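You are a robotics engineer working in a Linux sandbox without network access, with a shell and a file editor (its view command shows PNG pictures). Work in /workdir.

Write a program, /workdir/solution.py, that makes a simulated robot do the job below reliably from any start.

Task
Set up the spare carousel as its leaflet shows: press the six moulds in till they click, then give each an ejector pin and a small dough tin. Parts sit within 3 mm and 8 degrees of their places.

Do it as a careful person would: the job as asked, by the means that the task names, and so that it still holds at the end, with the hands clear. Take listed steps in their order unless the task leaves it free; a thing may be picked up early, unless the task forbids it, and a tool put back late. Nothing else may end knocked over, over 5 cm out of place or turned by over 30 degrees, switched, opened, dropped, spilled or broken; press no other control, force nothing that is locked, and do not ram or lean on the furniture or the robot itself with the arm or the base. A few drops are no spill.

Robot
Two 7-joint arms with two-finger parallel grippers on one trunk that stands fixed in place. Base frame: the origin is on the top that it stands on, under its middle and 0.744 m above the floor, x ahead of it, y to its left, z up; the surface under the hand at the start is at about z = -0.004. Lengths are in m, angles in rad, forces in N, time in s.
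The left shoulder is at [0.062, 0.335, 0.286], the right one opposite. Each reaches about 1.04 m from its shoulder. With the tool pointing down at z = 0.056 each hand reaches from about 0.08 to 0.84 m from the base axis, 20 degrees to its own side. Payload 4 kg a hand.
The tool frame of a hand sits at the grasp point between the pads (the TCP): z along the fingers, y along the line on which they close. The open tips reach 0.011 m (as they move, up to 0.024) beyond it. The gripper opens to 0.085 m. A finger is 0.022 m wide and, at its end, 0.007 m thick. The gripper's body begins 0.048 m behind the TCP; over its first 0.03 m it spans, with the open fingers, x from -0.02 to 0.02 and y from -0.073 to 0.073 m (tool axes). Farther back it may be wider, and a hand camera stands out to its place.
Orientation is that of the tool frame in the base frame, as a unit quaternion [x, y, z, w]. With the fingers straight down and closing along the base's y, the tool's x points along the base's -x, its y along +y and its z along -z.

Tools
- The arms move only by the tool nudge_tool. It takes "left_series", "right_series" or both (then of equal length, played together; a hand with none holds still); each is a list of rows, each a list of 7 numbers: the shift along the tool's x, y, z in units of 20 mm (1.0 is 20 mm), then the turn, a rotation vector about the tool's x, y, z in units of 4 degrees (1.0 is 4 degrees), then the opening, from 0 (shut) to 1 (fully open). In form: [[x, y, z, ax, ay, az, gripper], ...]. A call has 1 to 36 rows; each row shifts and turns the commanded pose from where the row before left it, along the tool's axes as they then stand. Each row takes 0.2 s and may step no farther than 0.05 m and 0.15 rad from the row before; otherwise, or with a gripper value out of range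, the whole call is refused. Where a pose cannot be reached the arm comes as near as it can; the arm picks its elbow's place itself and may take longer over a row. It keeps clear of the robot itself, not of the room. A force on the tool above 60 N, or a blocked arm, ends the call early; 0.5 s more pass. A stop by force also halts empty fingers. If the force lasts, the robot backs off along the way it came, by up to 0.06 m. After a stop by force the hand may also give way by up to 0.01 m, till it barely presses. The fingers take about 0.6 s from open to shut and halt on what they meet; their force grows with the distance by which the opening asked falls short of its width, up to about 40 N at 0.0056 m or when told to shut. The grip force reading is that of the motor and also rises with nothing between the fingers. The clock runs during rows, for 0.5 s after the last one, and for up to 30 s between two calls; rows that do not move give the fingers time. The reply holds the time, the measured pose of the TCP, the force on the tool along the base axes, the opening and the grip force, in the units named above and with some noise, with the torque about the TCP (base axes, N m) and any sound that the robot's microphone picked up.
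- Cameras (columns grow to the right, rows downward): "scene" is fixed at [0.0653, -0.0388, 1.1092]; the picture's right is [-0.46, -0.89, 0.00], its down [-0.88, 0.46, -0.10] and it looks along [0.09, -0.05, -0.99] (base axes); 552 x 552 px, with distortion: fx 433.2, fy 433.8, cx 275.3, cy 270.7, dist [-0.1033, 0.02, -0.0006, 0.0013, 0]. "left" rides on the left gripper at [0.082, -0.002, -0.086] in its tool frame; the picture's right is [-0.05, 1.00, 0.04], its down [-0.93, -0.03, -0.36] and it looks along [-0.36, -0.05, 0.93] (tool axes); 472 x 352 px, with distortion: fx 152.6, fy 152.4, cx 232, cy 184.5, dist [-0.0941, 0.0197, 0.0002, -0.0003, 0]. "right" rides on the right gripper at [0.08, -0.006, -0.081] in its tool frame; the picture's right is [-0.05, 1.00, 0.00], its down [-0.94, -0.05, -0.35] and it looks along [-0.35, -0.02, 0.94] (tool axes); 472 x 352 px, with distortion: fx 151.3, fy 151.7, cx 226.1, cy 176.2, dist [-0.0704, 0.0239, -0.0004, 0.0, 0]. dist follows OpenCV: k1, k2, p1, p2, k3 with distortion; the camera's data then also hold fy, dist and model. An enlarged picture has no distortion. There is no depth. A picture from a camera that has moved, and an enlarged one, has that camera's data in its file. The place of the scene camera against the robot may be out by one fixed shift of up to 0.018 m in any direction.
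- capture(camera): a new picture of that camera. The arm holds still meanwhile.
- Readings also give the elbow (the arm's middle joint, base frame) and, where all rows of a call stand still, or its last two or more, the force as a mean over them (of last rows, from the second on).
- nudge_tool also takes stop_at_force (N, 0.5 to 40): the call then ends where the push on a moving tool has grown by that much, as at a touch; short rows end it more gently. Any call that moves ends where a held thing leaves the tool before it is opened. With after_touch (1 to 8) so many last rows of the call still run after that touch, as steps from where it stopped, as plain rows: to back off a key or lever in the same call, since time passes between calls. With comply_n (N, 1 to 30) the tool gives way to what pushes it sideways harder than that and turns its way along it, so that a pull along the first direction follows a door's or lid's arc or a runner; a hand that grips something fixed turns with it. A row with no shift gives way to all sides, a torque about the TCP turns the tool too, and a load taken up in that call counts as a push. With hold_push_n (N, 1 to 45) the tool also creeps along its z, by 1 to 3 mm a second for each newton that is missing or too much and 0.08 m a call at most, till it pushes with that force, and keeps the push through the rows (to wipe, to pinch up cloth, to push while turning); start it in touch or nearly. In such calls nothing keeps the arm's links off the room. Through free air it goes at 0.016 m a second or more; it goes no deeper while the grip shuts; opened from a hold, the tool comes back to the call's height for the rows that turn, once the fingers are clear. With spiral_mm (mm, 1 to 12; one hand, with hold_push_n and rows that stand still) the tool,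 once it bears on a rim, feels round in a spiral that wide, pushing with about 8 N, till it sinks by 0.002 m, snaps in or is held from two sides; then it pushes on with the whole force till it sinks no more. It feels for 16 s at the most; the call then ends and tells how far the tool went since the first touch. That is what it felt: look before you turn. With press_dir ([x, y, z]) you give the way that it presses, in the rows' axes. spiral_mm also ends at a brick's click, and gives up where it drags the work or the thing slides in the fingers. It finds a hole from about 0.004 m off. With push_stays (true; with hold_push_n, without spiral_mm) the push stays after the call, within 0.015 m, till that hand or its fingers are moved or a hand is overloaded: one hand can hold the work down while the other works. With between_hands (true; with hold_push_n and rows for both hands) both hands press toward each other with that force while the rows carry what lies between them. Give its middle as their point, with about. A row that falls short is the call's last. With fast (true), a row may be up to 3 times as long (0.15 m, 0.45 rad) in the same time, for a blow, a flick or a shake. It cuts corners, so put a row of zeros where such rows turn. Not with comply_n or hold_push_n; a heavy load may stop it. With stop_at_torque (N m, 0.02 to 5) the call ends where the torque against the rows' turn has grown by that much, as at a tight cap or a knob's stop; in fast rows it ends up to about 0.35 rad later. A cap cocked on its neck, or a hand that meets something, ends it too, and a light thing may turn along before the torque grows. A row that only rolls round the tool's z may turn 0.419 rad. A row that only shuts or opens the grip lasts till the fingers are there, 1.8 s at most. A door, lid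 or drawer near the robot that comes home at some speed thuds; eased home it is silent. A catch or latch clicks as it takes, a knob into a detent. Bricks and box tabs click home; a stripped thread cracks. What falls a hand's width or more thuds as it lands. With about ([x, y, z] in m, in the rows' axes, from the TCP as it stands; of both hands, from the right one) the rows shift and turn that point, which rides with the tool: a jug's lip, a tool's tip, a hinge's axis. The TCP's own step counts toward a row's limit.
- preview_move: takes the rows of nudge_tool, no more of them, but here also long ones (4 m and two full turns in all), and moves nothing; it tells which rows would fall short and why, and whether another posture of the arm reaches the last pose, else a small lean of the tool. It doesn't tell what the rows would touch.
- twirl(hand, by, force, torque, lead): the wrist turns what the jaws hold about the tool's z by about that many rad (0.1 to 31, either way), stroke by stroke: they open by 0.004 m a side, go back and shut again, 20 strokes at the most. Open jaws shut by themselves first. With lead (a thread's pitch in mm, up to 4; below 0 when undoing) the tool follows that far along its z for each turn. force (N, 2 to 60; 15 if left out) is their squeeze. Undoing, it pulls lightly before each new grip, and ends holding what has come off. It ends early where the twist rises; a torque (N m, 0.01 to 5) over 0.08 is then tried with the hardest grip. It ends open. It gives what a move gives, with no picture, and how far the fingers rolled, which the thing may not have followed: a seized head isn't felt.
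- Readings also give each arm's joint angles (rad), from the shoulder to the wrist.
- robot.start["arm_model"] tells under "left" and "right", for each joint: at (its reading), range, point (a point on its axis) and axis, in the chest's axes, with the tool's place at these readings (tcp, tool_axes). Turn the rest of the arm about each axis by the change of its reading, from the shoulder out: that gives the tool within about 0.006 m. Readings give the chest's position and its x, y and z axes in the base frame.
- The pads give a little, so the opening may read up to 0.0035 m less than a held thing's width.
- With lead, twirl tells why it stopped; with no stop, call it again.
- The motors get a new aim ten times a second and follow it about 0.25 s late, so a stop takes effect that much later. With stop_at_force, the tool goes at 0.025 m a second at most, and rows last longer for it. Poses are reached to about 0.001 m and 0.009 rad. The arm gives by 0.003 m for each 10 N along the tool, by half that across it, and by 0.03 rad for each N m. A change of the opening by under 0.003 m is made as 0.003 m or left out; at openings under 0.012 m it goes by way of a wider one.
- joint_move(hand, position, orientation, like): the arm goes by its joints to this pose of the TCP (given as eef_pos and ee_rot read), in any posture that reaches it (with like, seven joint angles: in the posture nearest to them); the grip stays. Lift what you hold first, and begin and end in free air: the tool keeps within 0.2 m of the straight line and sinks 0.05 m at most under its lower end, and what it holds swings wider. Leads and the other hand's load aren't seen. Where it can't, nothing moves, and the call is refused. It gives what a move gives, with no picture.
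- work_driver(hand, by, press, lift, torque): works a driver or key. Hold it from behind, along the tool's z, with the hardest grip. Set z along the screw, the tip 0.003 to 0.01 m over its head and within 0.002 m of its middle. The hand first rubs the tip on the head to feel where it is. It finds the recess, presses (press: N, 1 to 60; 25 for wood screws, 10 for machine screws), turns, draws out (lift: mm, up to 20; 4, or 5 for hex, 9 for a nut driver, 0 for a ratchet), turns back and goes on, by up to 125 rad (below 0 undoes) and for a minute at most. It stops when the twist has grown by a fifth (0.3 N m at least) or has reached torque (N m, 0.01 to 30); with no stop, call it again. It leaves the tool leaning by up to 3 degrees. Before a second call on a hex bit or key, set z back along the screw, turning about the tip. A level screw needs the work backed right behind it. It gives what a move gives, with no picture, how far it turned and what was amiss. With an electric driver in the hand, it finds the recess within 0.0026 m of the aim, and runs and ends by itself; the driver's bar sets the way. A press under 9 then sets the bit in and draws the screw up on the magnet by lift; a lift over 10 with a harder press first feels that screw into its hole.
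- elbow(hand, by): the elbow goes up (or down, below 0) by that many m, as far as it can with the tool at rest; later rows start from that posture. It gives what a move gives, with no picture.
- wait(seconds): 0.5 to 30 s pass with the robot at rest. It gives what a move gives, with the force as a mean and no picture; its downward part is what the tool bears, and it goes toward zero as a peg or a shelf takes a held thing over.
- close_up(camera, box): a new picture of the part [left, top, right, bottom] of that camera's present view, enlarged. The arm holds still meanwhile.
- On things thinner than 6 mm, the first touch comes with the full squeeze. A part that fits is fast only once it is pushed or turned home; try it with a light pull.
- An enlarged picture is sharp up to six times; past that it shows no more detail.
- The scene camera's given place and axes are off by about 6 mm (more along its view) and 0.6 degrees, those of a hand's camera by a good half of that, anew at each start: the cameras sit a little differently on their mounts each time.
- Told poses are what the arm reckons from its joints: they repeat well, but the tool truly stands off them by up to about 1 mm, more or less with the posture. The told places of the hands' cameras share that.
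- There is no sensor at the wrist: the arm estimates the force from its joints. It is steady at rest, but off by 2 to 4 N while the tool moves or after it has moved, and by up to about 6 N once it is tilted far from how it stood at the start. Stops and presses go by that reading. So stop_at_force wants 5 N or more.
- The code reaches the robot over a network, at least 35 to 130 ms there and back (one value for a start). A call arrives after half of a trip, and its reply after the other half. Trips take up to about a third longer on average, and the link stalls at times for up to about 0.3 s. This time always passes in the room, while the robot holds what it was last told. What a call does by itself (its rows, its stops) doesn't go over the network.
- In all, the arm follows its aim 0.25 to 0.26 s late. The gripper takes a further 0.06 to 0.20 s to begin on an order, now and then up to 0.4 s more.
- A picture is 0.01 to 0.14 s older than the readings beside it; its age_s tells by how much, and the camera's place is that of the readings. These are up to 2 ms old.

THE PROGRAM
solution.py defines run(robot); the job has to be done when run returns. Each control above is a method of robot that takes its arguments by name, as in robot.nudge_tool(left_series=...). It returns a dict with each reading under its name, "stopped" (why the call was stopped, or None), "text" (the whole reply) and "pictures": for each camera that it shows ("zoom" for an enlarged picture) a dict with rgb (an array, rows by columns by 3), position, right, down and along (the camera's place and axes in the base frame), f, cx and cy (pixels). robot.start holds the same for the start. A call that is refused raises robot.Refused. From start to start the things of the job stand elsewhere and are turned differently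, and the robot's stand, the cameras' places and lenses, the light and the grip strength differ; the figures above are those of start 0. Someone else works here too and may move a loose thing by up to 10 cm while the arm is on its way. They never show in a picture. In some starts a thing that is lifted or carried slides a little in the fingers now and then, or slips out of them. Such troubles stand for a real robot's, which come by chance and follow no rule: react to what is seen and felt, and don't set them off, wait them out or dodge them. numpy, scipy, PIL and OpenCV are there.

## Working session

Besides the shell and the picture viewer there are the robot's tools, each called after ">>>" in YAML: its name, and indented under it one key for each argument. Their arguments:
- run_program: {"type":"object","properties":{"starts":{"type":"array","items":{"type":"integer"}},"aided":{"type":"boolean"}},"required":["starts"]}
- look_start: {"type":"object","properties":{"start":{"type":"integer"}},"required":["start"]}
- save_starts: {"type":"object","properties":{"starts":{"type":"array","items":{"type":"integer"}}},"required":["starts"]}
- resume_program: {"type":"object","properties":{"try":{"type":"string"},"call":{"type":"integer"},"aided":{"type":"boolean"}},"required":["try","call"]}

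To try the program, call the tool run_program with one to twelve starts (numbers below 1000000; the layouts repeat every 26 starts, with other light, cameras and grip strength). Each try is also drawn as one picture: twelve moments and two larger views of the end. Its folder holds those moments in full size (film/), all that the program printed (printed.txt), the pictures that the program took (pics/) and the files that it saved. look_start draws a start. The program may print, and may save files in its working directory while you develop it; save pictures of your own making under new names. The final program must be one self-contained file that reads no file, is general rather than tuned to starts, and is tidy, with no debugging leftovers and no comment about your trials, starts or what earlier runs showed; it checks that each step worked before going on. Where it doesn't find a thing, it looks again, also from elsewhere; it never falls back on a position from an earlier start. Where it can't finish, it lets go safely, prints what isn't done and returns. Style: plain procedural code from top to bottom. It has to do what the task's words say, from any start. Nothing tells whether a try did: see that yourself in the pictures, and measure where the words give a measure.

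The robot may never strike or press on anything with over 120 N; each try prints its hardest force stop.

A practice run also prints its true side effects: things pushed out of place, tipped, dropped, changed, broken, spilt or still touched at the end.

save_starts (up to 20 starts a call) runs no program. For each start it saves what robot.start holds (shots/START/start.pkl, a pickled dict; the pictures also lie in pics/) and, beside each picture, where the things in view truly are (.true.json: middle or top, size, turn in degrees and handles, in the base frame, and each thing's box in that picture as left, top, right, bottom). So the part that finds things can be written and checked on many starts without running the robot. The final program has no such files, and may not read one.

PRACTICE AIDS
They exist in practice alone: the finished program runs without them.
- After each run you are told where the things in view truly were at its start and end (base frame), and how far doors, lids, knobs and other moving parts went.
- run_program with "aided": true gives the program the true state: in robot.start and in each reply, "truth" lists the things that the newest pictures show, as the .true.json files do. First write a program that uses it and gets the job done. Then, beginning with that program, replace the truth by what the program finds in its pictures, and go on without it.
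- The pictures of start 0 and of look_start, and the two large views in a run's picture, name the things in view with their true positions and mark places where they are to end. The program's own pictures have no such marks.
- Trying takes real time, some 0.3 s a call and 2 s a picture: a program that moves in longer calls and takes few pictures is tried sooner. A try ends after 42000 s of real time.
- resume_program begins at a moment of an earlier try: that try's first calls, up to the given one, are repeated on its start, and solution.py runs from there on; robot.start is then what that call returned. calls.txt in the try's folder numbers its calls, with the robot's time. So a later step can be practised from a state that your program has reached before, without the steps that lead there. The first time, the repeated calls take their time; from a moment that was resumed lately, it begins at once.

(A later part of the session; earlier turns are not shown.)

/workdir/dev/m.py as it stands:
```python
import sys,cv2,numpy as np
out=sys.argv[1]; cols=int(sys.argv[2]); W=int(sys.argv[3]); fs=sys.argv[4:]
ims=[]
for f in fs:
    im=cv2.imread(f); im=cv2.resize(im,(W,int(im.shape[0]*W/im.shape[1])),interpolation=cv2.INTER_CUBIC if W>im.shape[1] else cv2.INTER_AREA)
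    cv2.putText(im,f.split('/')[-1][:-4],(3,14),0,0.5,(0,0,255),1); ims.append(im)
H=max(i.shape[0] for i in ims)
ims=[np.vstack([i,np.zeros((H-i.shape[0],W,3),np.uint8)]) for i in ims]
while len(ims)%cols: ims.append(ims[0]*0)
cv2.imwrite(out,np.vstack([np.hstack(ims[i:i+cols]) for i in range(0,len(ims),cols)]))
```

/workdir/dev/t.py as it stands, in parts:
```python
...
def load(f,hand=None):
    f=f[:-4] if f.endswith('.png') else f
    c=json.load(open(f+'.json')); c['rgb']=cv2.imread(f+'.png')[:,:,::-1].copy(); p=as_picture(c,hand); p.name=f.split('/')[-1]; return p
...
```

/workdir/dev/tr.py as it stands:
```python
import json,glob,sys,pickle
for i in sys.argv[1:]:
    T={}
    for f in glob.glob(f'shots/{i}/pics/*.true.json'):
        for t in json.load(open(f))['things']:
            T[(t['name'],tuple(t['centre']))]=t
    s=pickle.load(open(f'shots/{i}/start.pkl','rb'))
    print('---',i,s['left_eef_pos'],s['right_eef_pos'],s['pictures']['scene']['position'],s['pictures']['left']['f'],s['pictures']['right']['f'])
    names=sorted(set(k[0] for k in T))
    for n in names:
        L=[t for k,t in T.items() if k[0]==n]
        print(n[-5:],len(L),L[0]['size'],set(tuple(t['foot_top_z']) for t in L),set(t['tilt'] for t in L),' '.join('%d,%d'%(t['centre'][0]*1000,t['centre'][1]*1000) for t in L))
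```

View /workdir/start0/pics/000_scene.png

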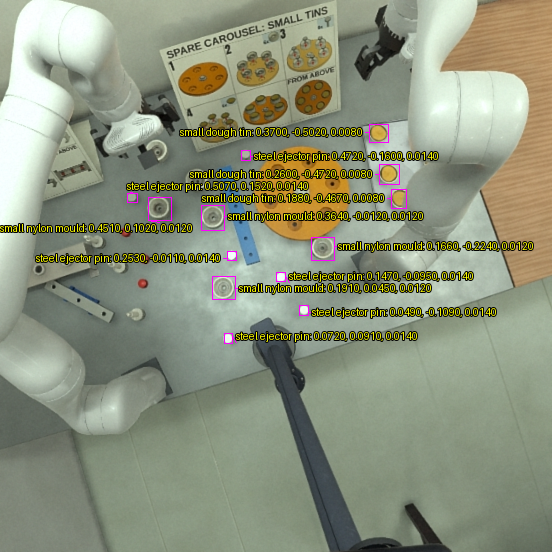

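```bash
cd /workdir && python3 dev/m.py dev/v/a.png 4 472 runs/006_start0/pics/{031,036,040,063,070,075,080,085,087,094,102}*.png; ls runs/006_start0 runs/007_start0; python3 dev/tr.py $(seq 0 25)
```

```text
runs/006_start0:
calls.txt
film
film.png
pics
printed.txt
solution.py

runs/007_start0:
calls.txt
film
film.png
pics
printed.txt
solution.py
--- 0 [0.4594, 0.0255, 0.3608] [0.4162, -0.47, 0.2946] [ 0.0653 -0.0388  1.1092] 152.6 151.3
h tin 6 [0.052, 0.05, 0.017] {(0.0, 0.016)} {0} 188,-467 191,-540 260,-472 233,-594 370,-502 305,-591
mould 4 [0.054, 0.056, 0.033] {(-0.004, 0.029)} {0} 166,-224 191,45 364,-12 451,102
r pin 6 [0.023, 0.022, 0.037] {(-0.004, 0.033)} {0} 72,91 472,-160 49,-109 147,-95 253,-11 507,152
--- 1 [0.4344, 0.1485, 0.3022] [0.4979, -0.2174, 0.2825] [-0.0304 -0.1462  1.0439] 196.2 161.8
h tin 6 [0.054, 0.052, 0.017] {(0.0, 0.017)} {0} 295,-384 328,-450 363,-348 423,-429 461,-311 505,-398
mould 4 [0.056, 0.059, 0.034] {(-0.004, 0.03)} {0} 116,-36 129,88 206,-35 217,267
r pin 6 [0.024, 0.023, 0.038] {(-0.004, 0.034)} {0} 181,31 380,242 451,18 165,-240 259,-200 106,197
--- 2 [0.4585, -0.0324, 0.3615] [0.0675, -0.6803, 0.336] [ 0.1022 -0.8371  1.0939] 162.4 170.2
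h tin 6 [0.056, 0.054, 0.018] {(-0.005, 0.012)} {0} 335,-857 322,-930 415,-814 420,-930 528,-815 533,-902
mould 4 [0.058, 0.061, 0.036] {(-0.009, 0.027)} {0} 139,-458 243,-299 195,-618 350,-377
r pin 6 [0.025, 0.024, 0.04] {(-0.009, 0.031)} {0} 310,-724 271,-638 312,-261 534,-738 618,-255 241,-545
--- 3 [0.3688, -0.0744, 0.34] [0.0646, -0.8015, 0.282] [ 0.0788 -0.8985  1.1084] 146.4 166.4
h tin 6 [0.056, 0.055, 0.018] {(0.002, 0.02)} {0} 250,-851 219,-942 362,-908 305,-954 450,-934 367,-1028
mould 4 [0.058, 0.061, 0.036] {(-0.002, 0.034)} {0} 245,-416 249,-311 382,-414 357,-315
r pin 6 [0.025, 0.024, 0.04] {(-0.002, 0.038)} {0} 79,-593 543,-546 163,-637 146,-405 170,-698 547,-691
--- 4 [0.4906, 0.2336, 0.2848] [0.3688, -0.069, 0.3488] [-0.0669 -0.0266  1.0802] 202.6 170.4
h tin 6 [0.053, 0.052, 0.017] {(0.001, 0.018)} {0} 245,-293 297,-406 312,-288 364,-328 397,-233 429,-304
mould 4 [0.055, 0.058, 0.034] {(-0.003, 0.031)} {0} 508,272 167,273 256,227 360,255
r pin 6 [0.024, 0.023, 0.038] {(-0.003, 0.035)} {0} 201,-171 223,53 439,66 97,-117 120,0 476,77
--- 5 [0.4334, 0.1544, 0.2816] [0.5022, -0.2071, 0.275] [ 0.0013 -0.1072  1.081 ] 167.2 163.4
h tin 6 [0.053, 0.052, 0.017] {(-0.002, 0.015)} {0} 260,-303 220,-398 305,-350 302,-429 387,-348 374,-445
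mould 4 [0.055, 0.058, 0.034] {(-0.006, 0.028)} {0} 135,-171 97,168 291,108 236,225
r pin 6 [0.024, 0.023, 0.038] {(-0.006, 0.031)} {0} 53,83 65,-102 167,75 435,101 119,-13 151,-97
--- 6 [0.5385, 0.0763, 0.2862] [0.4604, -0.2906, 0.2767] [0.1243 0.1429 1.0159] 246.3 144.2
h tin 6 [0.053, 0.052, 0.017] {(-0.003, 0.014)} {0} 270,-382 210,-458 338,-385 286,-467 406,-400 382,-516
mould 4 [0.055, 0.058, 0.034] {(-0.006, 0.028)} {0} 155,-155 240,122 331,89 326,208
r pin 6 [0.024, 0.023, 0.038] {(-0.006, 0.031)} {0} 145,38 469,-36 208,-36 222,195 436,-279 225,-128
--- 7 [0.3759, -0.0046, 0.2615] [0.4339, -0.6144, 0.3227] [-0.0086 -0.3435  1.4691] 180.9 155.8
h tin 6 [0.05, 0.049, 0.016] {(-0.005, 0.011)} {0} 349,-550 383,-653 431,-530 454,-646 501,-541 521,-612
mould 4 [0.052, 0.055, 0.032] {(-0.01, 0.023)} {0} 60,-176 99,-19 345,-57 198,-2
r pin 6 [0.022, 0.022, 0.036] {(-0.01, 0.026), (-0.004, 0.031)} {0} 489,-328 460,55 567,-388 206,-383 197,-264 217,-102
--- 8 [0.4448, 0.1147, 0.2601] [0.4683, -0.2763, 0.3273] [0.0665 0.0541 1.0204] 154.7 151.4
h tin 6 [0.049, 0.048, 0.016] {(0.004, 0.019)} {0} 213,-476 154,-588 261,-533 230,-613 364,-524 332,-634
mould 4 [0.051, 0.054, 0.032] {(0.0, 0.031)} {0} 93,-225 272,17 208,-232 359,19
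r pin 6 [0.022, 0.021, 0.035] {(0.0, 0.035)} {0} 325,65 286,-95 586,-47 195,-312 271,142 527,-59
--- 9 [0.3771, 0.5009, 0.3267] [0.3715, 0.0591, 0.2302] [0.0121 0.3548 1.3542] 130.8 175.9
h tin 6 [0.052, 0.051, 0.017] {(-0.004, 0.012)} {0} 102,-112 95,-183 166,-108 165,-184 271,-122 269,-210
mould 4 [0.054, 0.057, 0.033] {(-0.008, 0.025)} {0} 269,306 262,407 690,247 373,433
r pin 6 [0.023, 0.022, 0.037] {(-0.008, 0.029)} {0} 379,253 490,87 160,105 132,186 217,28 427,-94
--- 10 [0.4595, 0.0035, 0.3664] [0.253, -0.7538, 0.2816] [-0.1442 -0.0173  1.4403] 161.6 170.3
h tin 6 [0.055, 0.053, 0.018] {(0.0, 0.017)} {0} 181,-391 200,-475 280,-363 284,-465 386,-340 406,-417
mould 4 [0.057, 0.06, 0.035] {(-0.004, 0.031)} {0} 192,125 66,138 297,38 297,169
r pin 6 [0.024, 0.024, 0.039] {(-0.004, 0.035)} {0} 125,-110 209,12 155,-248 446,188 164,-172 472,131
--- 11 [0.458, 0.2932, 0.2595] [0.4518, -0.0826, 0.3331] [-0.0884 -0.0559  1.0393] 157.4 238.6
h tin 6 [0.054, 0.052, 0.017] {(-0.005, 0.012)} {0} 175,-353 198,-418 262,-344 265,-432 364,-332 374,-404
mould 4 [0.056, 0.059, 0.034] {(-0.009, 0.025)} {0} 233,233 534,208 30,100 343,146
r pin 6 [0.024, 0.023, 0.038] {(-0.009, 0.029)} {0} 125,-210 374,97 154,-29 327,91 94,190 269,94
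--- 12 [0.4592, -0.0318, 0.3636] [0.2263, -0.7742, 0.2824] [-0.0089 -0.4327  1.1534] 142.0 171.7
h tin 6 [0.049, 0.048, 0.016] {(0.001, 0.016)} {0} 112,-500 108,-570 203,-511 154,-613 259,-547 241,-632
mould 4 [0.051, 0.054, 0.032] {(-0.003, 0.028)} {0} 222,-25 370,82 302,30 141,98
r pin 6 [0.022, 0.021, 0.035] {(-0.003, 0.032)} {0} 155,-154 153,-247 91,-103 162,-198 386,-174 501,47
--- 13 [0.458, 0.0403, 0.3629] [0.2516, -0.617, 0.3568] [0.075  0.0814 1.041 ] 181.4 147.3
h tin 6 [0.052, 0.051, 0.017] {(-0.002, 0.015)} {0} 123,-483 95,-543 206,-512 178,-608 278,-534 254,-603
mould 4 [0.055, 0.057, 0.034] {(-0.006, 0.028)} {0} 340,50 260,69 320,-23 414,16
r pin 6 [0.023, 0.023, 0.037] {(-0.006, 0.031)} {0} 48,-160 423,-156 442,-96 200,-144 491,-58 160,23
--- 14 [0.4442, 0.5964, 0.3328] [0.3762, 0.0039, 0.2824] [-0.105   0.2164  1.1289] 162.7 164.4
h tin 6 [0.053, 0.051, 0.017] {(-0.003, 0.014)} {0} 268,-209 262,-276 344,-204 344,-288 415,-196 428,-278
mould 4 [0.055, 0.058, 0.034] {(-0.007, 0.027)} {0} 27,167 187,236 158,-24 293,289
r pin 6 [0.023, 0.023, 0.038] {(-0.007, 0.031)} {0} 203,60 453,80 217,309 121,241 345,200 109,67
--- 15 [0.4572, -0.0497, 0.3627] [0.1858, -0.6569, 0.3625] [-0.1248 -0.3353  1.3765] 171.8 146.1
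h tin 6 [0.056, 0.055, 0.018] {(-0.004, 0.014)} {0} 73,-566 110,-626 197,-560 175,-663 267,-539 247,-624
mould 4 [0.059, 0.062, 0.036] {(-0.008, 0.028)} {0} 141,-56 251,-15 583,-88 318,-60
r pin 6 [0.025, 0.024, 0.04] {(-0.008, 0.032)} {0} 177,-267 151,-316 450,-237 504,-62 481,35 129,-139
--- 16 [0.4528, -0.08, 0.3549] [0.4982, -0.5672, 0.2706] [-0.1572 -0.7112  1.1574] 178.4 136.9
h tin 6 [0.049, 0.048, 0.016] {(0.0, 0.016)} {0} 9,-953 47,-1037 109,-900 141,-999 193,-908 213,-979
mould 4 [0.051, 0.054, 0.032] {(-0.004, 0.028)} {0} 214,-435 128,-428 -85,-349 262,-372
r pin 6 [0.022, 0.021, 0.035] {(-0.004, 0.031)} {0} 299,-464 368,-459 30,-567 104,-591 405,-284 47,-498
--- 17 [0.458, 0.4284, 0.2942] [0.3757, 0.0149, 0.3444] [-0.1337  0.054   1.0247] 167.9 156.0
h tin 6 [0.051, 0.05, 0.016] {(-0.005, 0.012)} {0} 276,-240 285,-324 368,-234 381,-323 449,-203 472,-285
mould 4 [0.053, 0.056, 0.033] {(-0.008, 0.024)} {0} 162,167 103,225 130,-44 254,254
r pin 6 [0.023, 0.022, 0.036] {(-0.008, 0.028)} {0} 129,124 143,-202 433,195 209,-52 275,177 355,295
--- 18 [0.4352, 0.1493, 0.3011] [0.4628, -0.2851, 0.2977] [-0.02    0.024   1.0262] 163.8 168.2
h tin 6 [0.05, 0.049, 0.016] {(-0.005, 0.011)} {0} 201,-404 245,-482 325,-368 308,-450 407,-366 422,-446
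mould 4 [0.052, 0.055, 0.032] {(-0.009, 0.023)} {0} 229,54 161,189 322,28 352,134
r pin 6 [0.022, 0.022, 0.036] {(-0.009, 0.027)} {0} 108,-3 175,-186 576,-12 142,-139 456,-164 521,152
--- 19 [0.3716, -0.0597, 0.2323] [0.0619, -0.6761, 0.3468] [ 0.1101 -0.5427  1.0743] 150.1 144.4
h tin 6 [0.051, 0.05, 0.016] {(-0.001, 0.015)} {0} 204,-798 206,-890 324,-795 291,-861 385,-778 382,-889
mould 4 [0.053, 0.056, 0.033] {(-0.006, 0.027)} {0} 182,-613 173,-410 566,-323 367,-354
r pin 6 [0.023, 0.022, 0.036] {(-0.006, 0.031)} {0} 290,-511 85,-478 302,-240 473,-518 247,-675 443,-348
--- 20 [0.3973, 0.2295, 0.2961] [0.4479, -0.1026, 0.2869] [0.09   0.0114 1.0993] 148.0 161.4
h tin 6 [0.057, 0.055, 0.018] {(-0.001, 0.017)} {0} 240,-266 250,-368 334,-282 317,-353 401,-268 427,-333
mould 4 [0.059, 0.062, 0.036] {(-0.005, 0.032)} {0} 138,77 298,310 340,191 374,294
r pin 6 [0.025, 0.025, 0.04] {(-0.005, 0.036)} {0} 91,-58 129,162 172,-110 581,233 224,82 82,146
--- 21 [0.4572, -0.0507, 0.3659] [0.2073, -0.7815, 0.2879] [ 0.2422 -0.7717  1.028 ] 148.7 150.7
h tin 6 [0.055, 0.054, 0.018] {(0.0, 0.018)} {0} 306,-693 314,-769 387,-669 395,-775 487,-675 492,-766
mould 4 [0.057, 0.06, 0.035] {(-0.004, 0.031)} {0} 294,-261 342,-176 254,-553 431,-160
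r pin 6 [0.025, 0.024, 0.039] {(-0.004, 0.035)} {0} 250,-145 333,-384 160,-197 605,-557 510,-227 365,-251
--- 22 [0.4498, 0.3056, 0.319] [0.4539, -0.0749, 0.3456] [0.0727 0.0409 1.0768] 162.3 156.7
h tin 6 [0.057, 0.055, 0.018] {(-0.003, 0.015)} {0} 262,-384 273,-475 336,-371 346,-467 438,-341 425,-437
mould 4 [0.059, 0.062, 0.036] {(-0.007, 0.029)} {0} 227,159 108,127 348,108 167,-108
r pin 6 [0.025, 0.025, 0.04] {(-0.007, 0.033)} {0} 162,-229 242,-53 320,245 149,33 407,140 434,241
--- 23 [0.4245, 0.1755, 0.3125] [0.4207, -0.1857, 0.3365] [0.0645 0.0997 1.0694] 158.5 171.1
h tin 6 [0.052, 0.051, 0.017] {(-0.002, 0.015)} {0} 238,-303 240,-382 303,-307 318,-396 401,-273 399,-357
mould 4 [0.055, 0.057, 0.034] {(-0.006, 0.027)} {0} 159,-159 243,174 318,142 323,224
r pin 6 [0.023, 0.023, 0.037] {(-0.006, 0.031)} {0} 84,140 181,164 137,78 404,217 455,-62 470,-148
--- 24 [0.4455, 0.3115, 0.2948] [0.3751, -0.031, 0.3396] [-0.0649  0.0503  1.0679] 185.9 156.9
h tin 6 [0.054, 0.052, 0.017] {(0.0, 0.017)} {0} 205,-228 230,-309 287,-228 302,-321 387,-230 389,-326
mould 4 [0.056, 0.059, 0.034] {(-0.004, 0.03)} {0} 144,-128 196,250 40,161 432,271
r pin 6 [0.024, 0.023, 0.038] {(-0.004, 0.034)} {0} 272,288 119,71 82,-47 180,-30 261,171 478,-52
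--- 25 [0.4591, 0.0281, 0.3638] [0.5287, -0.4149, 0.2842] [-0.2034 -0.2603  1.4073] 152.2 158.3
h tin 6 [0.053, 0.051, 0.017] {(-0.001, 0.016)} {0} 246,-389 231,-456 325,-431 277,-513 412,-454 353,-543
mould 4 [0.055, 0.058, 0.034] {(-0.005, 0.029)} {0} 39,-172 273,139 398,115 110,22
r pin 6 [0.023, 0.023, 0.038] {(-0.005, 0.033)} {0} 584,66 131,157 468,-152 500,55 145,-134 447,-110
```

View /workdir/dev/v/a.png

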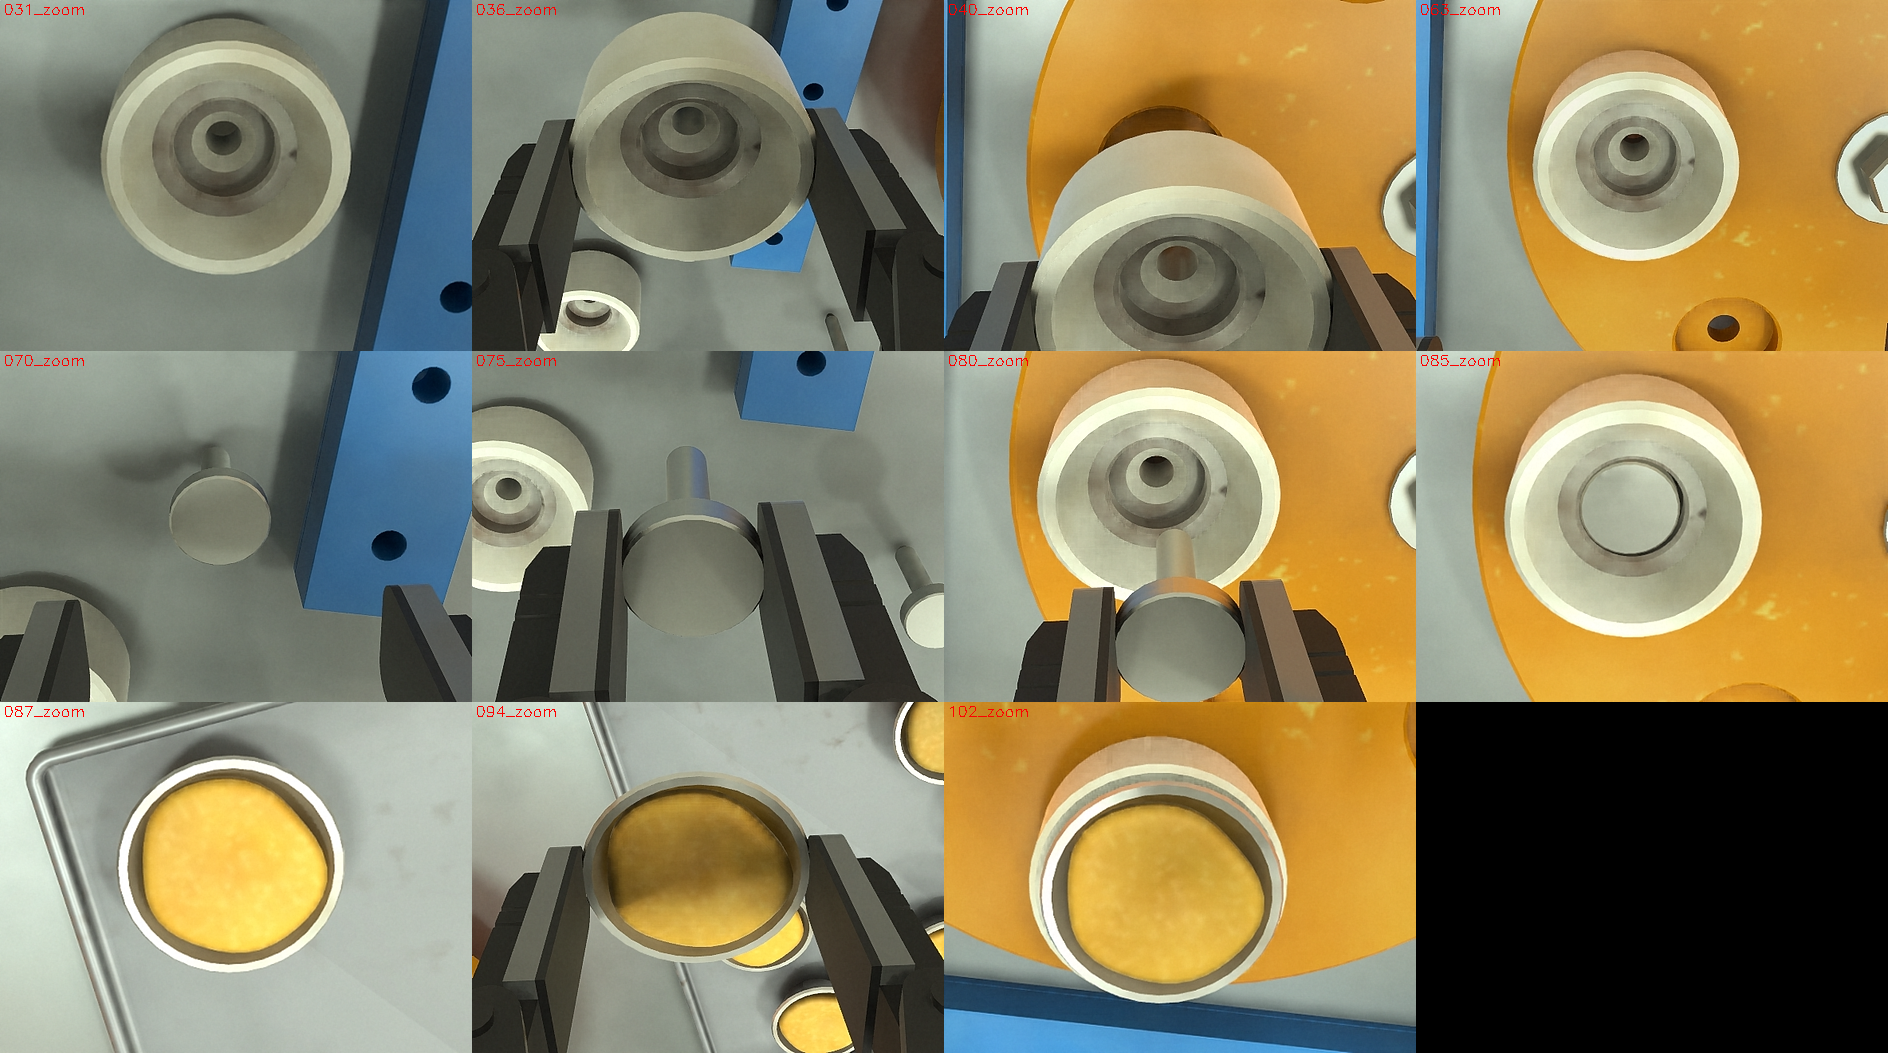

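```bash
cd /workdir && tail -n +52 runs/006_start0/solution.py; cat runs/006_start0/printed.txt | cut -c1-220 | head -120
```

```text
    q=posture(h,p,R); t0=S['r']['t']
    S['r']=r=robot.joint_move(hand=h,position=[float(x) for x in p],orientation=Rot.from_matrix(R).as_quat().tolist(),like=q.tolist())
    p1,R1=pose(r,h)
    print('jm',h,np.round(q,2),np.round(np.array(r[h+'_joint angles'])-q,3),'err',np.round((p1-p)*1000,2),np.round(np.degrees(Rot.from_matrix(R.T@R1).as_rotvec()),2),'dt',round(r['t']-t0,1)); extra(r)
    return r
def nudge(robot,h,rows,**kw):
    S['r']=r=robot.nudge_tool(**{h+'_series':rows},**kw)
    print('nudge',kw,r['t'],r[h+'_eef_pos'],r[h+'_ee_rot'],'F',r[h+'_wrist_force'],'op',r[h+'_opening'],r[h+'_grasp_force']); extra(r)
    return r
def shot(robot,h,P,half):
    c=dict(robot.start['pictures'][h]); p0,R0=pose(robot.start,h); p1,R1=pose(S['r'],h); D=R1@R0.T
    c['position']=p1+D@(c['position']-p0)
    for k in ('right','down','along'): c[k]=D@c[k]
    return zoom(robot,h,c,P,half)
def run(robot):
    S['r']=robot.start
    jm(robot,'left',[0.3,0.2,0.3],down(-1.75))
    jm(robot,'left',[0.33,0.12,0.15],down(-1.75))
    go(robot,'left',[0.33,0.12,0.04],down(-1.75))
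    for g in (1,0.64,0.26,0):
        go(robot,'left',[0.33,0.12,0.03],down(-1.75),g)
        nudge(robot,'left',[[0,0,0,0,0,0,g]]*3)
        nudge(robot,'left',[[0,0,0.05,0,0,0,g]]*30,stop_at_force=5)
        nudge(robot,'left',[[0,0,0,0,0,0,g]]*3)
    go(robot,'left',[0.33,0.12,0.2],down(-1.75))
    jm(robot,'left',[0.36,0.3,0.2],down(-1.75))
    R=down(np.pi); h='right'
    jm(robot,h,[0.364,-0.012,0.15],R)
    shot(robot,h,[0.364,-0.012,0.029],0.04)
    go(robot,h,[0.364,-0.012,0.036],R,0.85); print(S['r']['right_joint angles'])
    nudge(robot,h,[[0,0,0,0,0,0,0.5]])
    go(robot,h,[0.364,-0.012,0.12],R,0.5)
    robot.capture(camera=h)
    shot(robot,h,[0.364,-0.012,0.11],0.04)
    shot(robot,'left',[0.364,-0.012,0.1],0.04)
    seat=np.array([0.3259,-0.161,0.041])
    go(robot,h,seat+[0,0,0.07],R,0.5)
    shot(robot,h,seat,0.05)
    jm(robot,'left',[0.33,0.12,0.15],down(-1.75))
    go(robot,'left',[0.33,0.08,0.03],down(-1.75))
    go(robot,h,seat+[0,0,0.045],R,0.5)
    shot(robot,'left',seat+[0,0,0.02],0.04)
    nudge(robot,h,[[0,0,0.05,0,0,0,0.5]]*16,stop_at_force=6)
    nudge(robot,h,[[0,0,0,0,0,0,0.5]]*3)
    shot(robot,'left',seat+[0,0,0.02],0.04)
    for i in range(10):
        r=nudge(robot,h,[[0,0,0.1,0,0,0,0.5]]+[[0,0,0,0,0,0,0.5]]*2)
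        if abs(r['right_wrist_force'][2])>48: break
    shot(robot,'left',seat+[0,0,0.02],0.04)
    nudge(robot,h,[[0,0,-0.6,0,0,0,0.5]]+[[0,0,0,0,0,0,0.5]]*2)
    nudge(robot,h,[[0,0,0,0,0,0,0.85]])
    go(robot,h,seat+[0,0,0.12],R,0.85)
    shot(robot,'left',seat+[0,0,0.02],0.04)
    shot(robot,h,seat+[0,0,0.02],0.05)
    robot.capture(camera=h)
    go(robot,'left',[0.33,0.12,0.2],down(-1.75))
    jm(robot,'left',[0.36,0.3,0.2],down(-1.75))
    go(robot,h,[0.253,-0.011,0.16],R,0.6)
    go(robot,h,[0.253,-0.011,0.09],R,0.6)
    shot(robot,h,[0.253,-0.011,0.033],0.04)
    go(robot,h,[0.253,-0.011,0.050],R,0.5)
    nudge(robot,h,[[0,0,0,0,0,0,0.18]])
    go(robot,h,[0.253,-0.011,0.15],R,0.18)
    shot(robot,h,[0.253,-0.011,0.12],0.03)
    go(robot,h,seat+[0,0,0.09],R,0.18)
    jm(robot,'left',[0.33,0.12,0.15],down(-1.75))
    go(robot,'left',[0.33,0.08,0.03],down(-1.75))
    shot(robot,'left',seat+[0,0,0.04],0.04)
    shot(robot,h,seat+[0,0,0.03],0.04)
    nudge(robot,h,[[0,0,0.1,0,0,0,0.18]]*19,stop_at_force=6)
    shot(robot,'left',seat+[0,0,0.02],0.04)
    nudge(robot,h,[[0,0,0,0,0,0,0.4]])
    go(robot,h,seat+[0,0,0.12],R,0.85)
    shot(robot,h,seat+[0,0,0.02],0.04)
    R=down(2.6)
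    go(robot,h,[0.37,-0.502,0.16],R,0.85)
    shot(robot,h,[0.37,-0.502,0.016],0.04)
    go(robot,h,[0.37,-0.502,0.033],R,0.75)
    for g in (0.056,0.052,0.0485,0.045):
        r=nudge(robot,h,[[0,0,0,0,0,0,g/0.085]]*2)
        if r['right_grasp_force']>10: break
    g=g/0.085
    go(robot,h,[0.37,-0.502,0.13],R,g)
    shot(robot,h,[0.37,-0.502,0.11],0.04)
    R=down(np.pi/2)
    go(robot,h,seat+[0,0,0.09],R,g)
    go(robot,h,seat+[0,0,0.065],R,g)
    shot(robot,'left',seat+[0,0,0.03],0.04)
    nudge(robot,h,[[0,0,0.05,0,0,0,g]]*22,stop_at_force=5)
    shot(robot,'left',seat+[0,0,0.03],0.04)
    nudge(robot,h,[[0,0,0,0,0,0,0.75]])
    go(robot,h,seat+[0,0,0.12],R,0.85)
    shot(robot,h,seat+[0,0,0.02],0.04)
    shot(robot,'left',seat+[0,0,0.03],0.04)
    print([t for t in robot.capture(camera='scene')['truth'] if t['centre'][2]>0.03])
    print('.'*1500)
jm left [ 0.5  -0.06  0.    1.95  0.    1.26 -1.89] [-0.066  0.004 -0.056 -0.004 -0.005  0.003  0.014] err [-0.2 -0.3  0. ] [0.09 0.07 0.12] dt 12.9
jm left [ 0.66  0.3   0.    2.08  0.    0.76 -2.05] [-0.017  0.002 -0.016 -0.004  0.005  0.004  0.002] err [-0.1 -0.2  0. ] [ 0.16 -0.01  0.28] dt 2.3
go left [0.33 0.12 0.04] err mm [ 0.4  0.4 -0.4] [-0.16  0.01 -0.29] None t 16.5 F [-0.3, 0.3, -0.9] op 0.0852 0.2 []
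go left [0.33 0.12 0.03] err mm [ 0.4  0.1 -0.4] [-0.09 -0.07  0.12] None t 17.3 F [0.8, -0.5, 0.8] op 0.0852 0.0 []
nudge {} 18.5 [0.33, 0.1198, 0.0301] [0.768, 0.64, 0.0, 0.001] F [0.7, -0.5, 0.3] op 0.0852 0.1
nudge {'stop_at_force': 5} 24.6 [0.3299, 0.1198, 0.0067] [0.768, 0.64, 0.0, 0.0] F [0.5, -0.1, 1.2] op 0.0852 0.3
    >> ["stopped in row 27 (left hand): the force on the tool changed by as much as was asked; the commanded pose now lies on the row's line, as far along as the tool got"]
nudge {} 25.7 [0.3299, 0.1198, 0.0067] [0.768, 0.64, 0.0, 0.001] F [0.3, -0.1, 1.0] op 0.0852 0.2
go left [0.33 0.12 0.03] err mm [-0.2 -0.4 -0.4] [-0.09 -0.07  0.28] None t 27.1 F [0.2, -0.1, -0.9] op 0.0545 0.1 []
nudge {} 28.3 [0.3298, 0.1197, 0.0296] [0.768, 0.64, 0.0, 0.001] F [0.3, -0.2, -0.8] op 0.0545 0.1
nudge {'stop_at_force': 5} 32.4 [0.3301, 0.1197, 0.0161] [0.769, 0.639, 0.0, 0.0] F [-0.5, -0.5, -0.5] op 0.0545 0.0
    >> ["stopped in row 17 (left hand): the force on the tool changed by as much as was asked; the commanded pose now lies on the row's line, as far along as the tool got"]
nudge {} 33.6 [0.3302, 0.1196, 0.0161] [0.769, 0.639, 0.0, 0.0] F [-0.7, -0.4, -0.8] op 0.0545 0.6
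go left [0.33 0.12 0.03] err mm [-0.5  0.7 -0.2] [-0.09 -0.07 -0.29] None t 34.9 F [0.3, 0.6, -0.6] op 0.0223 0.1 []
nudge {} 36.1 [0.3294, 0.1207, 0.0297] [0.766, 0.643, 0.0, 0.0] F [0.3, 0.6, -0.6] op 0.0223 0.1
nudge {'stop_at_force': 5} 39.1 [0.3302, 0.1203, 0.0197] [0.766, 0.643, 0.0, 0.0] F [0.7, 0.5, 0.6] op 0.0223 0.1
    >> ["stopped in row 12 (left hand): the force on the tool changed by as much as was asked; the commanded pose now lies on the row's line, as far along as the tool got"]
nudge {} 40.3 [0.3303, 0.1202, 0.0197] [0.766, 0.643, 0.0, 0.0] F [0.6, 0.4, 0.3] op 0.0223 0.4
go left [0.33 0.12 0.03] err mm [-0.2  0.3  0. ] [ 0.    0.   -0.29] None t 41.6 F [0.1, 0.3, -1.2] op 0.0 28.1 []
nudge {} 42.8 [0.3298, 0.1203, 0.0299] [0.766, 0.643, 0.0, 0.0] F [0.1, 0.3, -1.1] op 0.0 28.1
nudge {'stop_at_force': 5} 46.1 [0.3291, 0.1206, 0.0199] [0.766, 0.643, 0.0, 0.0] F [0.0, -0.2, -0.5] op 0.0 28.7
    >> ["stopped in row 13 (left hand): the force on the tool changed by as much as was asked; the commanded pose now lies on the row's line, as far along as the tool got"]
nudge {} 47.3 [0.3292, 0.1205, 0.02] [0.766, 0.643, 0.0, 0.0] F [0.0, -0.4, -0.7] op 0.0 28.2
go left [0.33 0.12 0.2 ] err mm [ 0.3  0.1 -0.4] [-0.09 -0.07  0.03] None t 48.9 F [1.2, -1.3, -1.6] op 0.0852 0.0 []
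jm left [ 0.1   0.13  0.    2.11  0.    0.91 -1.49] [ 0.073 -0.001  0.091  0.001 -0.017 -0.001  0.027] err [ 0.   0.4 -0.3] [-0.01 -0.16 -0.13] dt 2.3
jm right [ 0.81  0.49  0.    1.77 -0.    0.89 -0.81] [-0.01  -0.002 -0.014  0.002  0.014 -0.004 -0.011] err [-0.3  0.   0.1] [-0.11  0.34 -0.11] dt 5.8
zoom [0.364, -0.012, 0.029] [195. 151. 270. 207.] 6.23 times; it has an f, cx and cy of its own
go right [ 0.364 -0.012  0.036] err mm [-0.5  0.1 -0.9] [ 0.11 -0.34 -0.11] None t 58.3 F [1.1, -0.7, 0.8] op 0.072 0.1 []
[0.792, 0.696, -0.014, 1.873, 0.007, 0.576, -0.808]
nudge {} 59.5 [0.3633, -0.0122, 0.0365] [1.0, 0.001, -0.003, -0.001] F [1.9, -1.0, -0.4] op 0.0552 40.1
go right [ 0.364 -0.012  0.12 ] err mm [ 0.8  0.3 -0.5] [-0.11  0.    0.34] None t 61.1 F [-0.1, -0.6, -2.6] op 0.0552 40.3 []
zoom [0.364, -0.012, 0.11] [168. 180. 312. 287.] 3.13 times; it has an f, cx and cy of its own
zoom [0.364, -0.012, 0.1] [245. 299. 298. 339.] 6.97 times; it has an f, cx and cy of its own
go right [ 0.3259 -0.161   0.111 ] err mm [-0.4  0.  -0. ] [0.11 0.11 0.23] None t 63.0 F [0.6, -0.5, -0.9] op 0.0552 39.3 []
zoom [ 0.3259 -0.161   0.041 ] [175. 150. 295. 240.] 3.82 times; it has an f, cx and cy of its own
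jm left [ 0.66  0.3   0.    2.08  0.    0.76 -2.05] [-0.008  0.001 -0.007 -0.     0.002 -0.     0.002] err [-0.3 -0.2 -0.2] [0.   0.   0.03] dt 2.6
go left [0.33 0.08 0.03] err mm [0.2 0.1 0.1] [ 0.16 -0.01  0.03] None t 67.0 F [-1.1, 0.0, -0.4] op 0.0852 0.1 []
go right [ 0.3259 -0.161   0.086 ] err mm [ 0.1 -0.1 -0.3] [-0.23 -0.23  0.34] None t 67.8 F [1.6, 0.6, 3.1] op 0.0552 40.2 []
refused 378 is not a number from 0 to 352
nudge {'stop_at_force': 6} 70.5 [0.3258, -0.1605, 0.0795] [1.0, -0.003, -0.002, 0.002] F [1.0, -0.9, 0.6] op 0.0552 39.3
    >> ["stopped in row 10 (right hand): the force on the tool changed by as much as was asked; the commanded pose now lies on the row's line, as far along as the tool got"]
nudge {} 71.7 [0.3261, -0.1605, 0.0796] [1.0, -0.003, -0.003, 0.002] F [-2.0, 0.3, 1.0] op 0.0552 40.1
refused 378 is not a number from 0 to 352
nudge {} 73.0 [0.3259, -0.1604, 0.0794] [1.0, -0.002, 0.0, 0.0] F [-2.1, 0.8, 4.1] op 0.0552 39.6
nudge {} 74.2 [0.3256, -0.1598, 0.0787] [1.0, -0.001, 0.0, 0.0] F [-3.8, 1.7, 10.1] op 0.0552 39.5
nudge {} 75.4 [0.3258, -0.16, 0.0749] [1.0, -0.002, -0.002, -0.002] F [-0.2, 3.5, 4.5] op 0.0552 39.7
nudge {} 76.6 [0.3258, -0.1599, 0.0749] [1.0, -0.002, -0.002, -0.002] F [-1.5, 2.7, 10.6] op 0.0552 40.2
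nudge {} 77.8 [0.3259, -0.1598, 0.0748] [1.0, -0.002, -0.001, -0.002] F [-2.4, 2.1, 15.9] op 0.0552 39.9
nudge {} 79.2 [0.326, -0.1597, 0.0748] [1.0, -0.002, -0.001, -0.002] F [-2.9, 1.8, 18.5] op 0.0552 39.9
nudge {} 80.4 [0.326, -0.1597, 0.0747] [1.0, -0.002, -0.001, -0.002] F [-3.9, 1.3, 23.7] op 0.0552 40.1
nudge {} 81.6 [0.3257, -0.1596, 0.0735] [1.0, -0.002, 0.0, -0.003] F [-7.0, 0.5, 26.4] op 0.0552 39.9
    >> ['heard: snap']
nudge {} 82.8 [0.3257, -0.1596, 0.0734] [1.0, -0.002, 0.0, -0.004] F [-7.0, -1.2, 31.3] op 0.0552 39.6
nudge {} 84.0 [0.3257, -0.1596, 0.0734] [1.0, -0.002, 0.001, -0.004] F [-7.9, -2.0, 36.5] op 0.0552 39.6
refused 378 is not a number from 0 to 352
nudge {} 85.3 [0.3257, -0.1596, 0.0734] [1.0, -0.002, 0.0, -0.004] F [-2.1, 3.5, 4.7] op 0.0552 39.5
nudge {} 86.9 [0.3257, -0.1596, 0.0734] [1.0, -0.002, 0.0, -0.005] F [2.2, -0.6, -0.8] op 0.0725 0.0
go right [ 0.3259 -0.161   0.161 ] err mm [ 1.1 -1.  -2.2] [-0.46  0.23  0.34] None t 88.3 F [1.1, -0.8, -0.5] op 0.0725 0.0 []
refused 378 is not a number from 0 to 352
zoom [ 0.3259 -0.161   0.061 ] [181. 148. 284. 225.] 4.50 times; it has an f, cx and cy of its own
go left [0.33 0.12 0.2 ] err mm [-0.1  0.3  0.2] [-0.09 -0.07  0.03] None t 90.4 F [-0.4, 0.3, -0.5] op 0.0852 0.0 []
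jm left [ 0.1   0.13  0.    2.11  0.    0.91 -1.49] [ 0.026 -0.001  0.04   0.    -0.01   0.001  0.02 ] err [0.1 0.8 0. ] [-0.01 -0.16 -0.04] dt 2.4
go right [ 0.253 -0.011  0.16 ] err mm [-1.3  0.3 -0.8] [-0.34 -0.23 -0.34] None t 94.6 F [0.6, -1.5, -0.1] op 0.0516 0.0 []
go right [ 0.253 -0.011  0.09 ] err mm [-0.3 -0.5  0.4] [-0.   -0.11 -0.23] None t 95.8 F [1.3, -0.1, -0.7] op 0.0516 0.0 []
zoom [0.253, -0.011, 0.033] [184. 162. 287. 239.] 4.48 times; it has an f, cx and cy of its own
go right [ 0.253 -0.011  0.05 ] err mm [ 0.5  0.7 -0.2] [-0.   -0.11  0.34] None t 96.9 F [0.8, 0.7, 0.5] op 0.0425 0.0 []
nudge {} 98.6 [0.2535, -0.0104, 0.0498] [1.0, -0.003, 0.002, -0.004] F [1.9, 0.5, -0.5] op 0.0228 38.8
go right [ 0.253 -0.011  0.15 ] err mm [0.5 0.5 0.6] [-0.34 -0.11 -0.11] None t 99.8 F [1.7, -0.4, -0.6] op 0.0228 39.1 []
zoom [0.253, -0.011, 0.12] [192. 182. 284. 251.] 4.96 times; it has an f, cx and cy of its own
go right [ 0.3259 -0.161   0.131 ] err mm [-0.6 -0.9 -0.6] [-0.34  0.11 -0.  ] None t 101.5 F [1.7, 0.7, 0.7] op 0.0228 39.1 []
jm left [ 0.66  0.3   0.    2.08  0.    0.76 -2.05] [-0.019  0.001 -0.019 -0.     0.007 -0.    -0.003] err [ 0.1 -0.6 -0.2] [0.   0.   0.03] dt 2.5
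go left [0.33 0.08 0.03] err mm [ 0.   0.2 -0.4] [0.   0.   0.03] None t 105.3 F [-0.1, -1.7, -0.3] op 0.0852 0.0 []
refused 429 is not a number from 0 to 352
zoom [ 0.3259 -0.161   0.071 ] [184. 162. 286. 238.] 4.54 times; it has an f, cx and cy of its own
nudge {'stop_at_force': 6} 110.0 [0.3271, -0.1595, 0.0935] [1.0, 0.001, 0.003, -0.002] F [2.3, 2.5, 1.9] op 0.0228 39.5
refused 380 is not a number from 0 to 352
nudge {} 111.0 [0.3252, -0.1608, 0.0926] [1.0, 0.001, 0.003, -0.001] F [1.3, 0.6, 0.9] op 0.0343 0.2
go right [ 0.3259 -0.161   0.161 ] err mm [ 0.6 -0.8  0.7] [-0.   -0.11  0.34] None t 112.0 F [0.5, 0.5, -1.0] op 0.0725 0.0 []
zoom [ 0.3259 -0.161   0.061 ] [192. 154. 274. 215.] 5.70 times; it has an f, cx and cy of its own
go right [ 0.37  -0.502  0.16 ] err mm [ 1.  -0.1 -0.1] [-0.11  0.03 -0.29] None t 114.7 F [1.3, -1.2, -1.7] op 0.0725 0.0 []
zoom [0.37, -0.502, 0.016] [198. 149. 266. 199.] 6.90 times; it has an f, cx and cy of its own
go right [ 0.37  -0.502  0.033] err mm [-0.4  0.3 -0.2] [-0.28 -0.16  0.18] None t 116.2 F [1.0, -0.9, 0.2] op 0.0643 0.2 []
nudge {} 117.4 [0.3697, -0.5016, 0.0329] [0.963, -0.269, -0.001, 0.002] F [1.3, -1.1, 0.3] op 0.0564 0.1
nudge {} 118.6 [0.3697, -0.5016, 0.0328] [0.963, -0.269, -0.001, 0.002] F [1.3, -1.2, 0.2] op 0.0523 0.0
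nudge {} 119.6 [0.3697, -0.5015, 0.033] [0.963, -0.269, -0.001, 0.002] F [1.2, -1.0, 0.6] op 0.0511 17.2
go right [ 0.37  -0.502  0.13 ] err mm [-0.1 -0.4 -0.1] [ 0.11 -0.03  0.18] None t 120.9 F [0.5, 0.9, 1.3] op 0.0511 17.8 []
zoom [0.37, -0.502, 0.11] [172. 175. 304. 274.] 3.42 times; it has an f, cx and cy of its own
go right [ 0.3259 -0.161   0.131 ] err mm [-1.8  0.1 -0.2] [-0.   -0.32 -0.65] None t 123.8 F [1.0, -1.1, -0.8] op 0.0511 17.0 []
go right [ 0.3259 -0.161   0.106 ] err mm [ 1.  -0.3  0.3] [-0.08 -0.08  0.32] None t 124.6 F [1.8, 1.0, 0.0] op 0.0511 16.7 []
refused 399 is not a number from 0 to 352
nudge {'stop_at_force': 5} 129.3 [0.3266, -0.1602, 0.0904] [-0.705, 0.709, 0.002, 0.001] F [2.4, 2.0, 0.4] op 0.0511 17.0
    >> ["stopped in row 20 (right hand): the force on the tool changed by as much as was asked; the commanded pose now lies on the row's line, as far along as the tool got"]
refused 399 is not a number from 0 to 352
nudge {} 130.4 [0.3265, -0.162, 0.0902] [-0.705, 0.71, -0.001, -0.001] F [2.3, -0.3, -1.8] op 0.0641 0.1
go right [ 0.3259 -0.161   0.161 ] err mm [-0.2  1.5 -0.1] [ 0.24 -0.08 -0.16] None t 131.4 F [1.6, 1.8, 0.9] op 0.072 0.1 []
zoom [ 0.3259 -0.161   0.061 ] [193. 153. 275. 214.] 5.70 times; it has an f, cx and cy of its own
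refused 399 is not a number from 0 to 352
[{'name': 'steel ejector pin', 'centre': [0.327, -0.159, 0.038], 'size': [0.023, 0.022, 0.037], 'yaw': -176.0, 'tilt': 0, 'foot_top_z': [0.019, 0.056]}, {'name': 'small dough tin', 'centre': [0.327, -0.16, 0.065], 'size'
............................................................................................................................................................................................................................
```

```bash
cd /workdir && ls runs/007_start0/pics/*.png | xargs -n1 basename | tr '\n' ' '; ls runs/007_start0/film; python3 - <<'E'
import pickle
s=pickle.load(open('shots/0/start.pkl','rb'))
print(s.keys()); print(s['pictures']['left'].keys()); print({k:v for k,v in s['pictures']['left'].items() if k!='rgb'})
E
cat runs/007_start0/pics/$(ls runs/007_start0/pics | grep zoom.json | head -1)
```

```text
000_left.png 000_right.png 000_scene.png 007_left.png 008_zoom.png 009_zoom.png 011_left.png 013_left.png 014_zoom.png 015_zoom.png 017_left.png 020_left.png 021_zoom.png 022_zoom.png 024_left.png 026_left.png 027_zoom.png 028_zoom.png 030_left.png 035_right.png 036_zoom.png 037_zoom.png 039_right.png 041_right.png 042_zoom.png 043_zoom.png 045_right.png 048_right.png 049_zoom.png 050_zoom.png 052_right.png 054_right.png 055_zoom.png 056_zoom.png 058_right.png 061_right.png 062_zoom.png 063_zoom.png 065_right.png 067_right.png 068_zoom.png 069_zoom.png 071_right.png 074_right.png 075_zoom.png 076_zoom.png 078_right.png 079_zoom.png 080_zoom.png 084_zoom.png 087_zoom.png 090_zoom.png 093_zoom.png 095_zoom.png 00_0s.png
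01_7s.png
02_19s.png
03_33s.png
04_40s.png
05_47s.png
06_54s.png
07_60s.png
08_76s.png
09_96s.png
10_103s.png
11_107s.png
dict_keys(['stopped', 'text', 't', 'left_eef_pos', 'left_ee_rot', 'left_wrist_force', 'left_torque', 'left_opening', 'left_grasp_force', 'left_joint angles', 'left_elbow', 'right_eef_pos', 'right_ee_rot', 'right_wrist_force', 'right_torque', 'right_opening', 'right_grasp_force', 'right_joint angles', 'right_elbow', 'chest position', 'chest axes', 'pictures', 'arm_model'])
dict_keys(['position', 'right', 'down', 'along', 'f', 'cx', 'cy', 'fy', 'dist', 'model', 'age_s', 'rgb'])
{'position': array([0.3769, 0.0237, 0.4462]), 'right': array([ 0.047 ,  0.9983, -0.0364]), 'down': array([ 0.9332, -0.0309,  0.3581]), 'along': array([ 0.3563, -0.0508, -0.933 ]), 'f': 152.6, 'cx': 232.0, 'cy': 184.5, 'fy': 152.4, 'dist': array([-0.0941,  0.0197,  0.0002, -0.0003,  0.    ]), 'model': 'radial', 'age_s': 0.044}
{"position": [0.3413, 0.0088, 0.4559], "right": [0.4538, -0.8902, -0.0389], "down": [-0.8255, -0.4365, 0.3578], "along": [-0.3355, -0.1302, -0.933], "f": 372.9, "cx": 373.2, "cy": 222.0, "age_s": 0.042}
```

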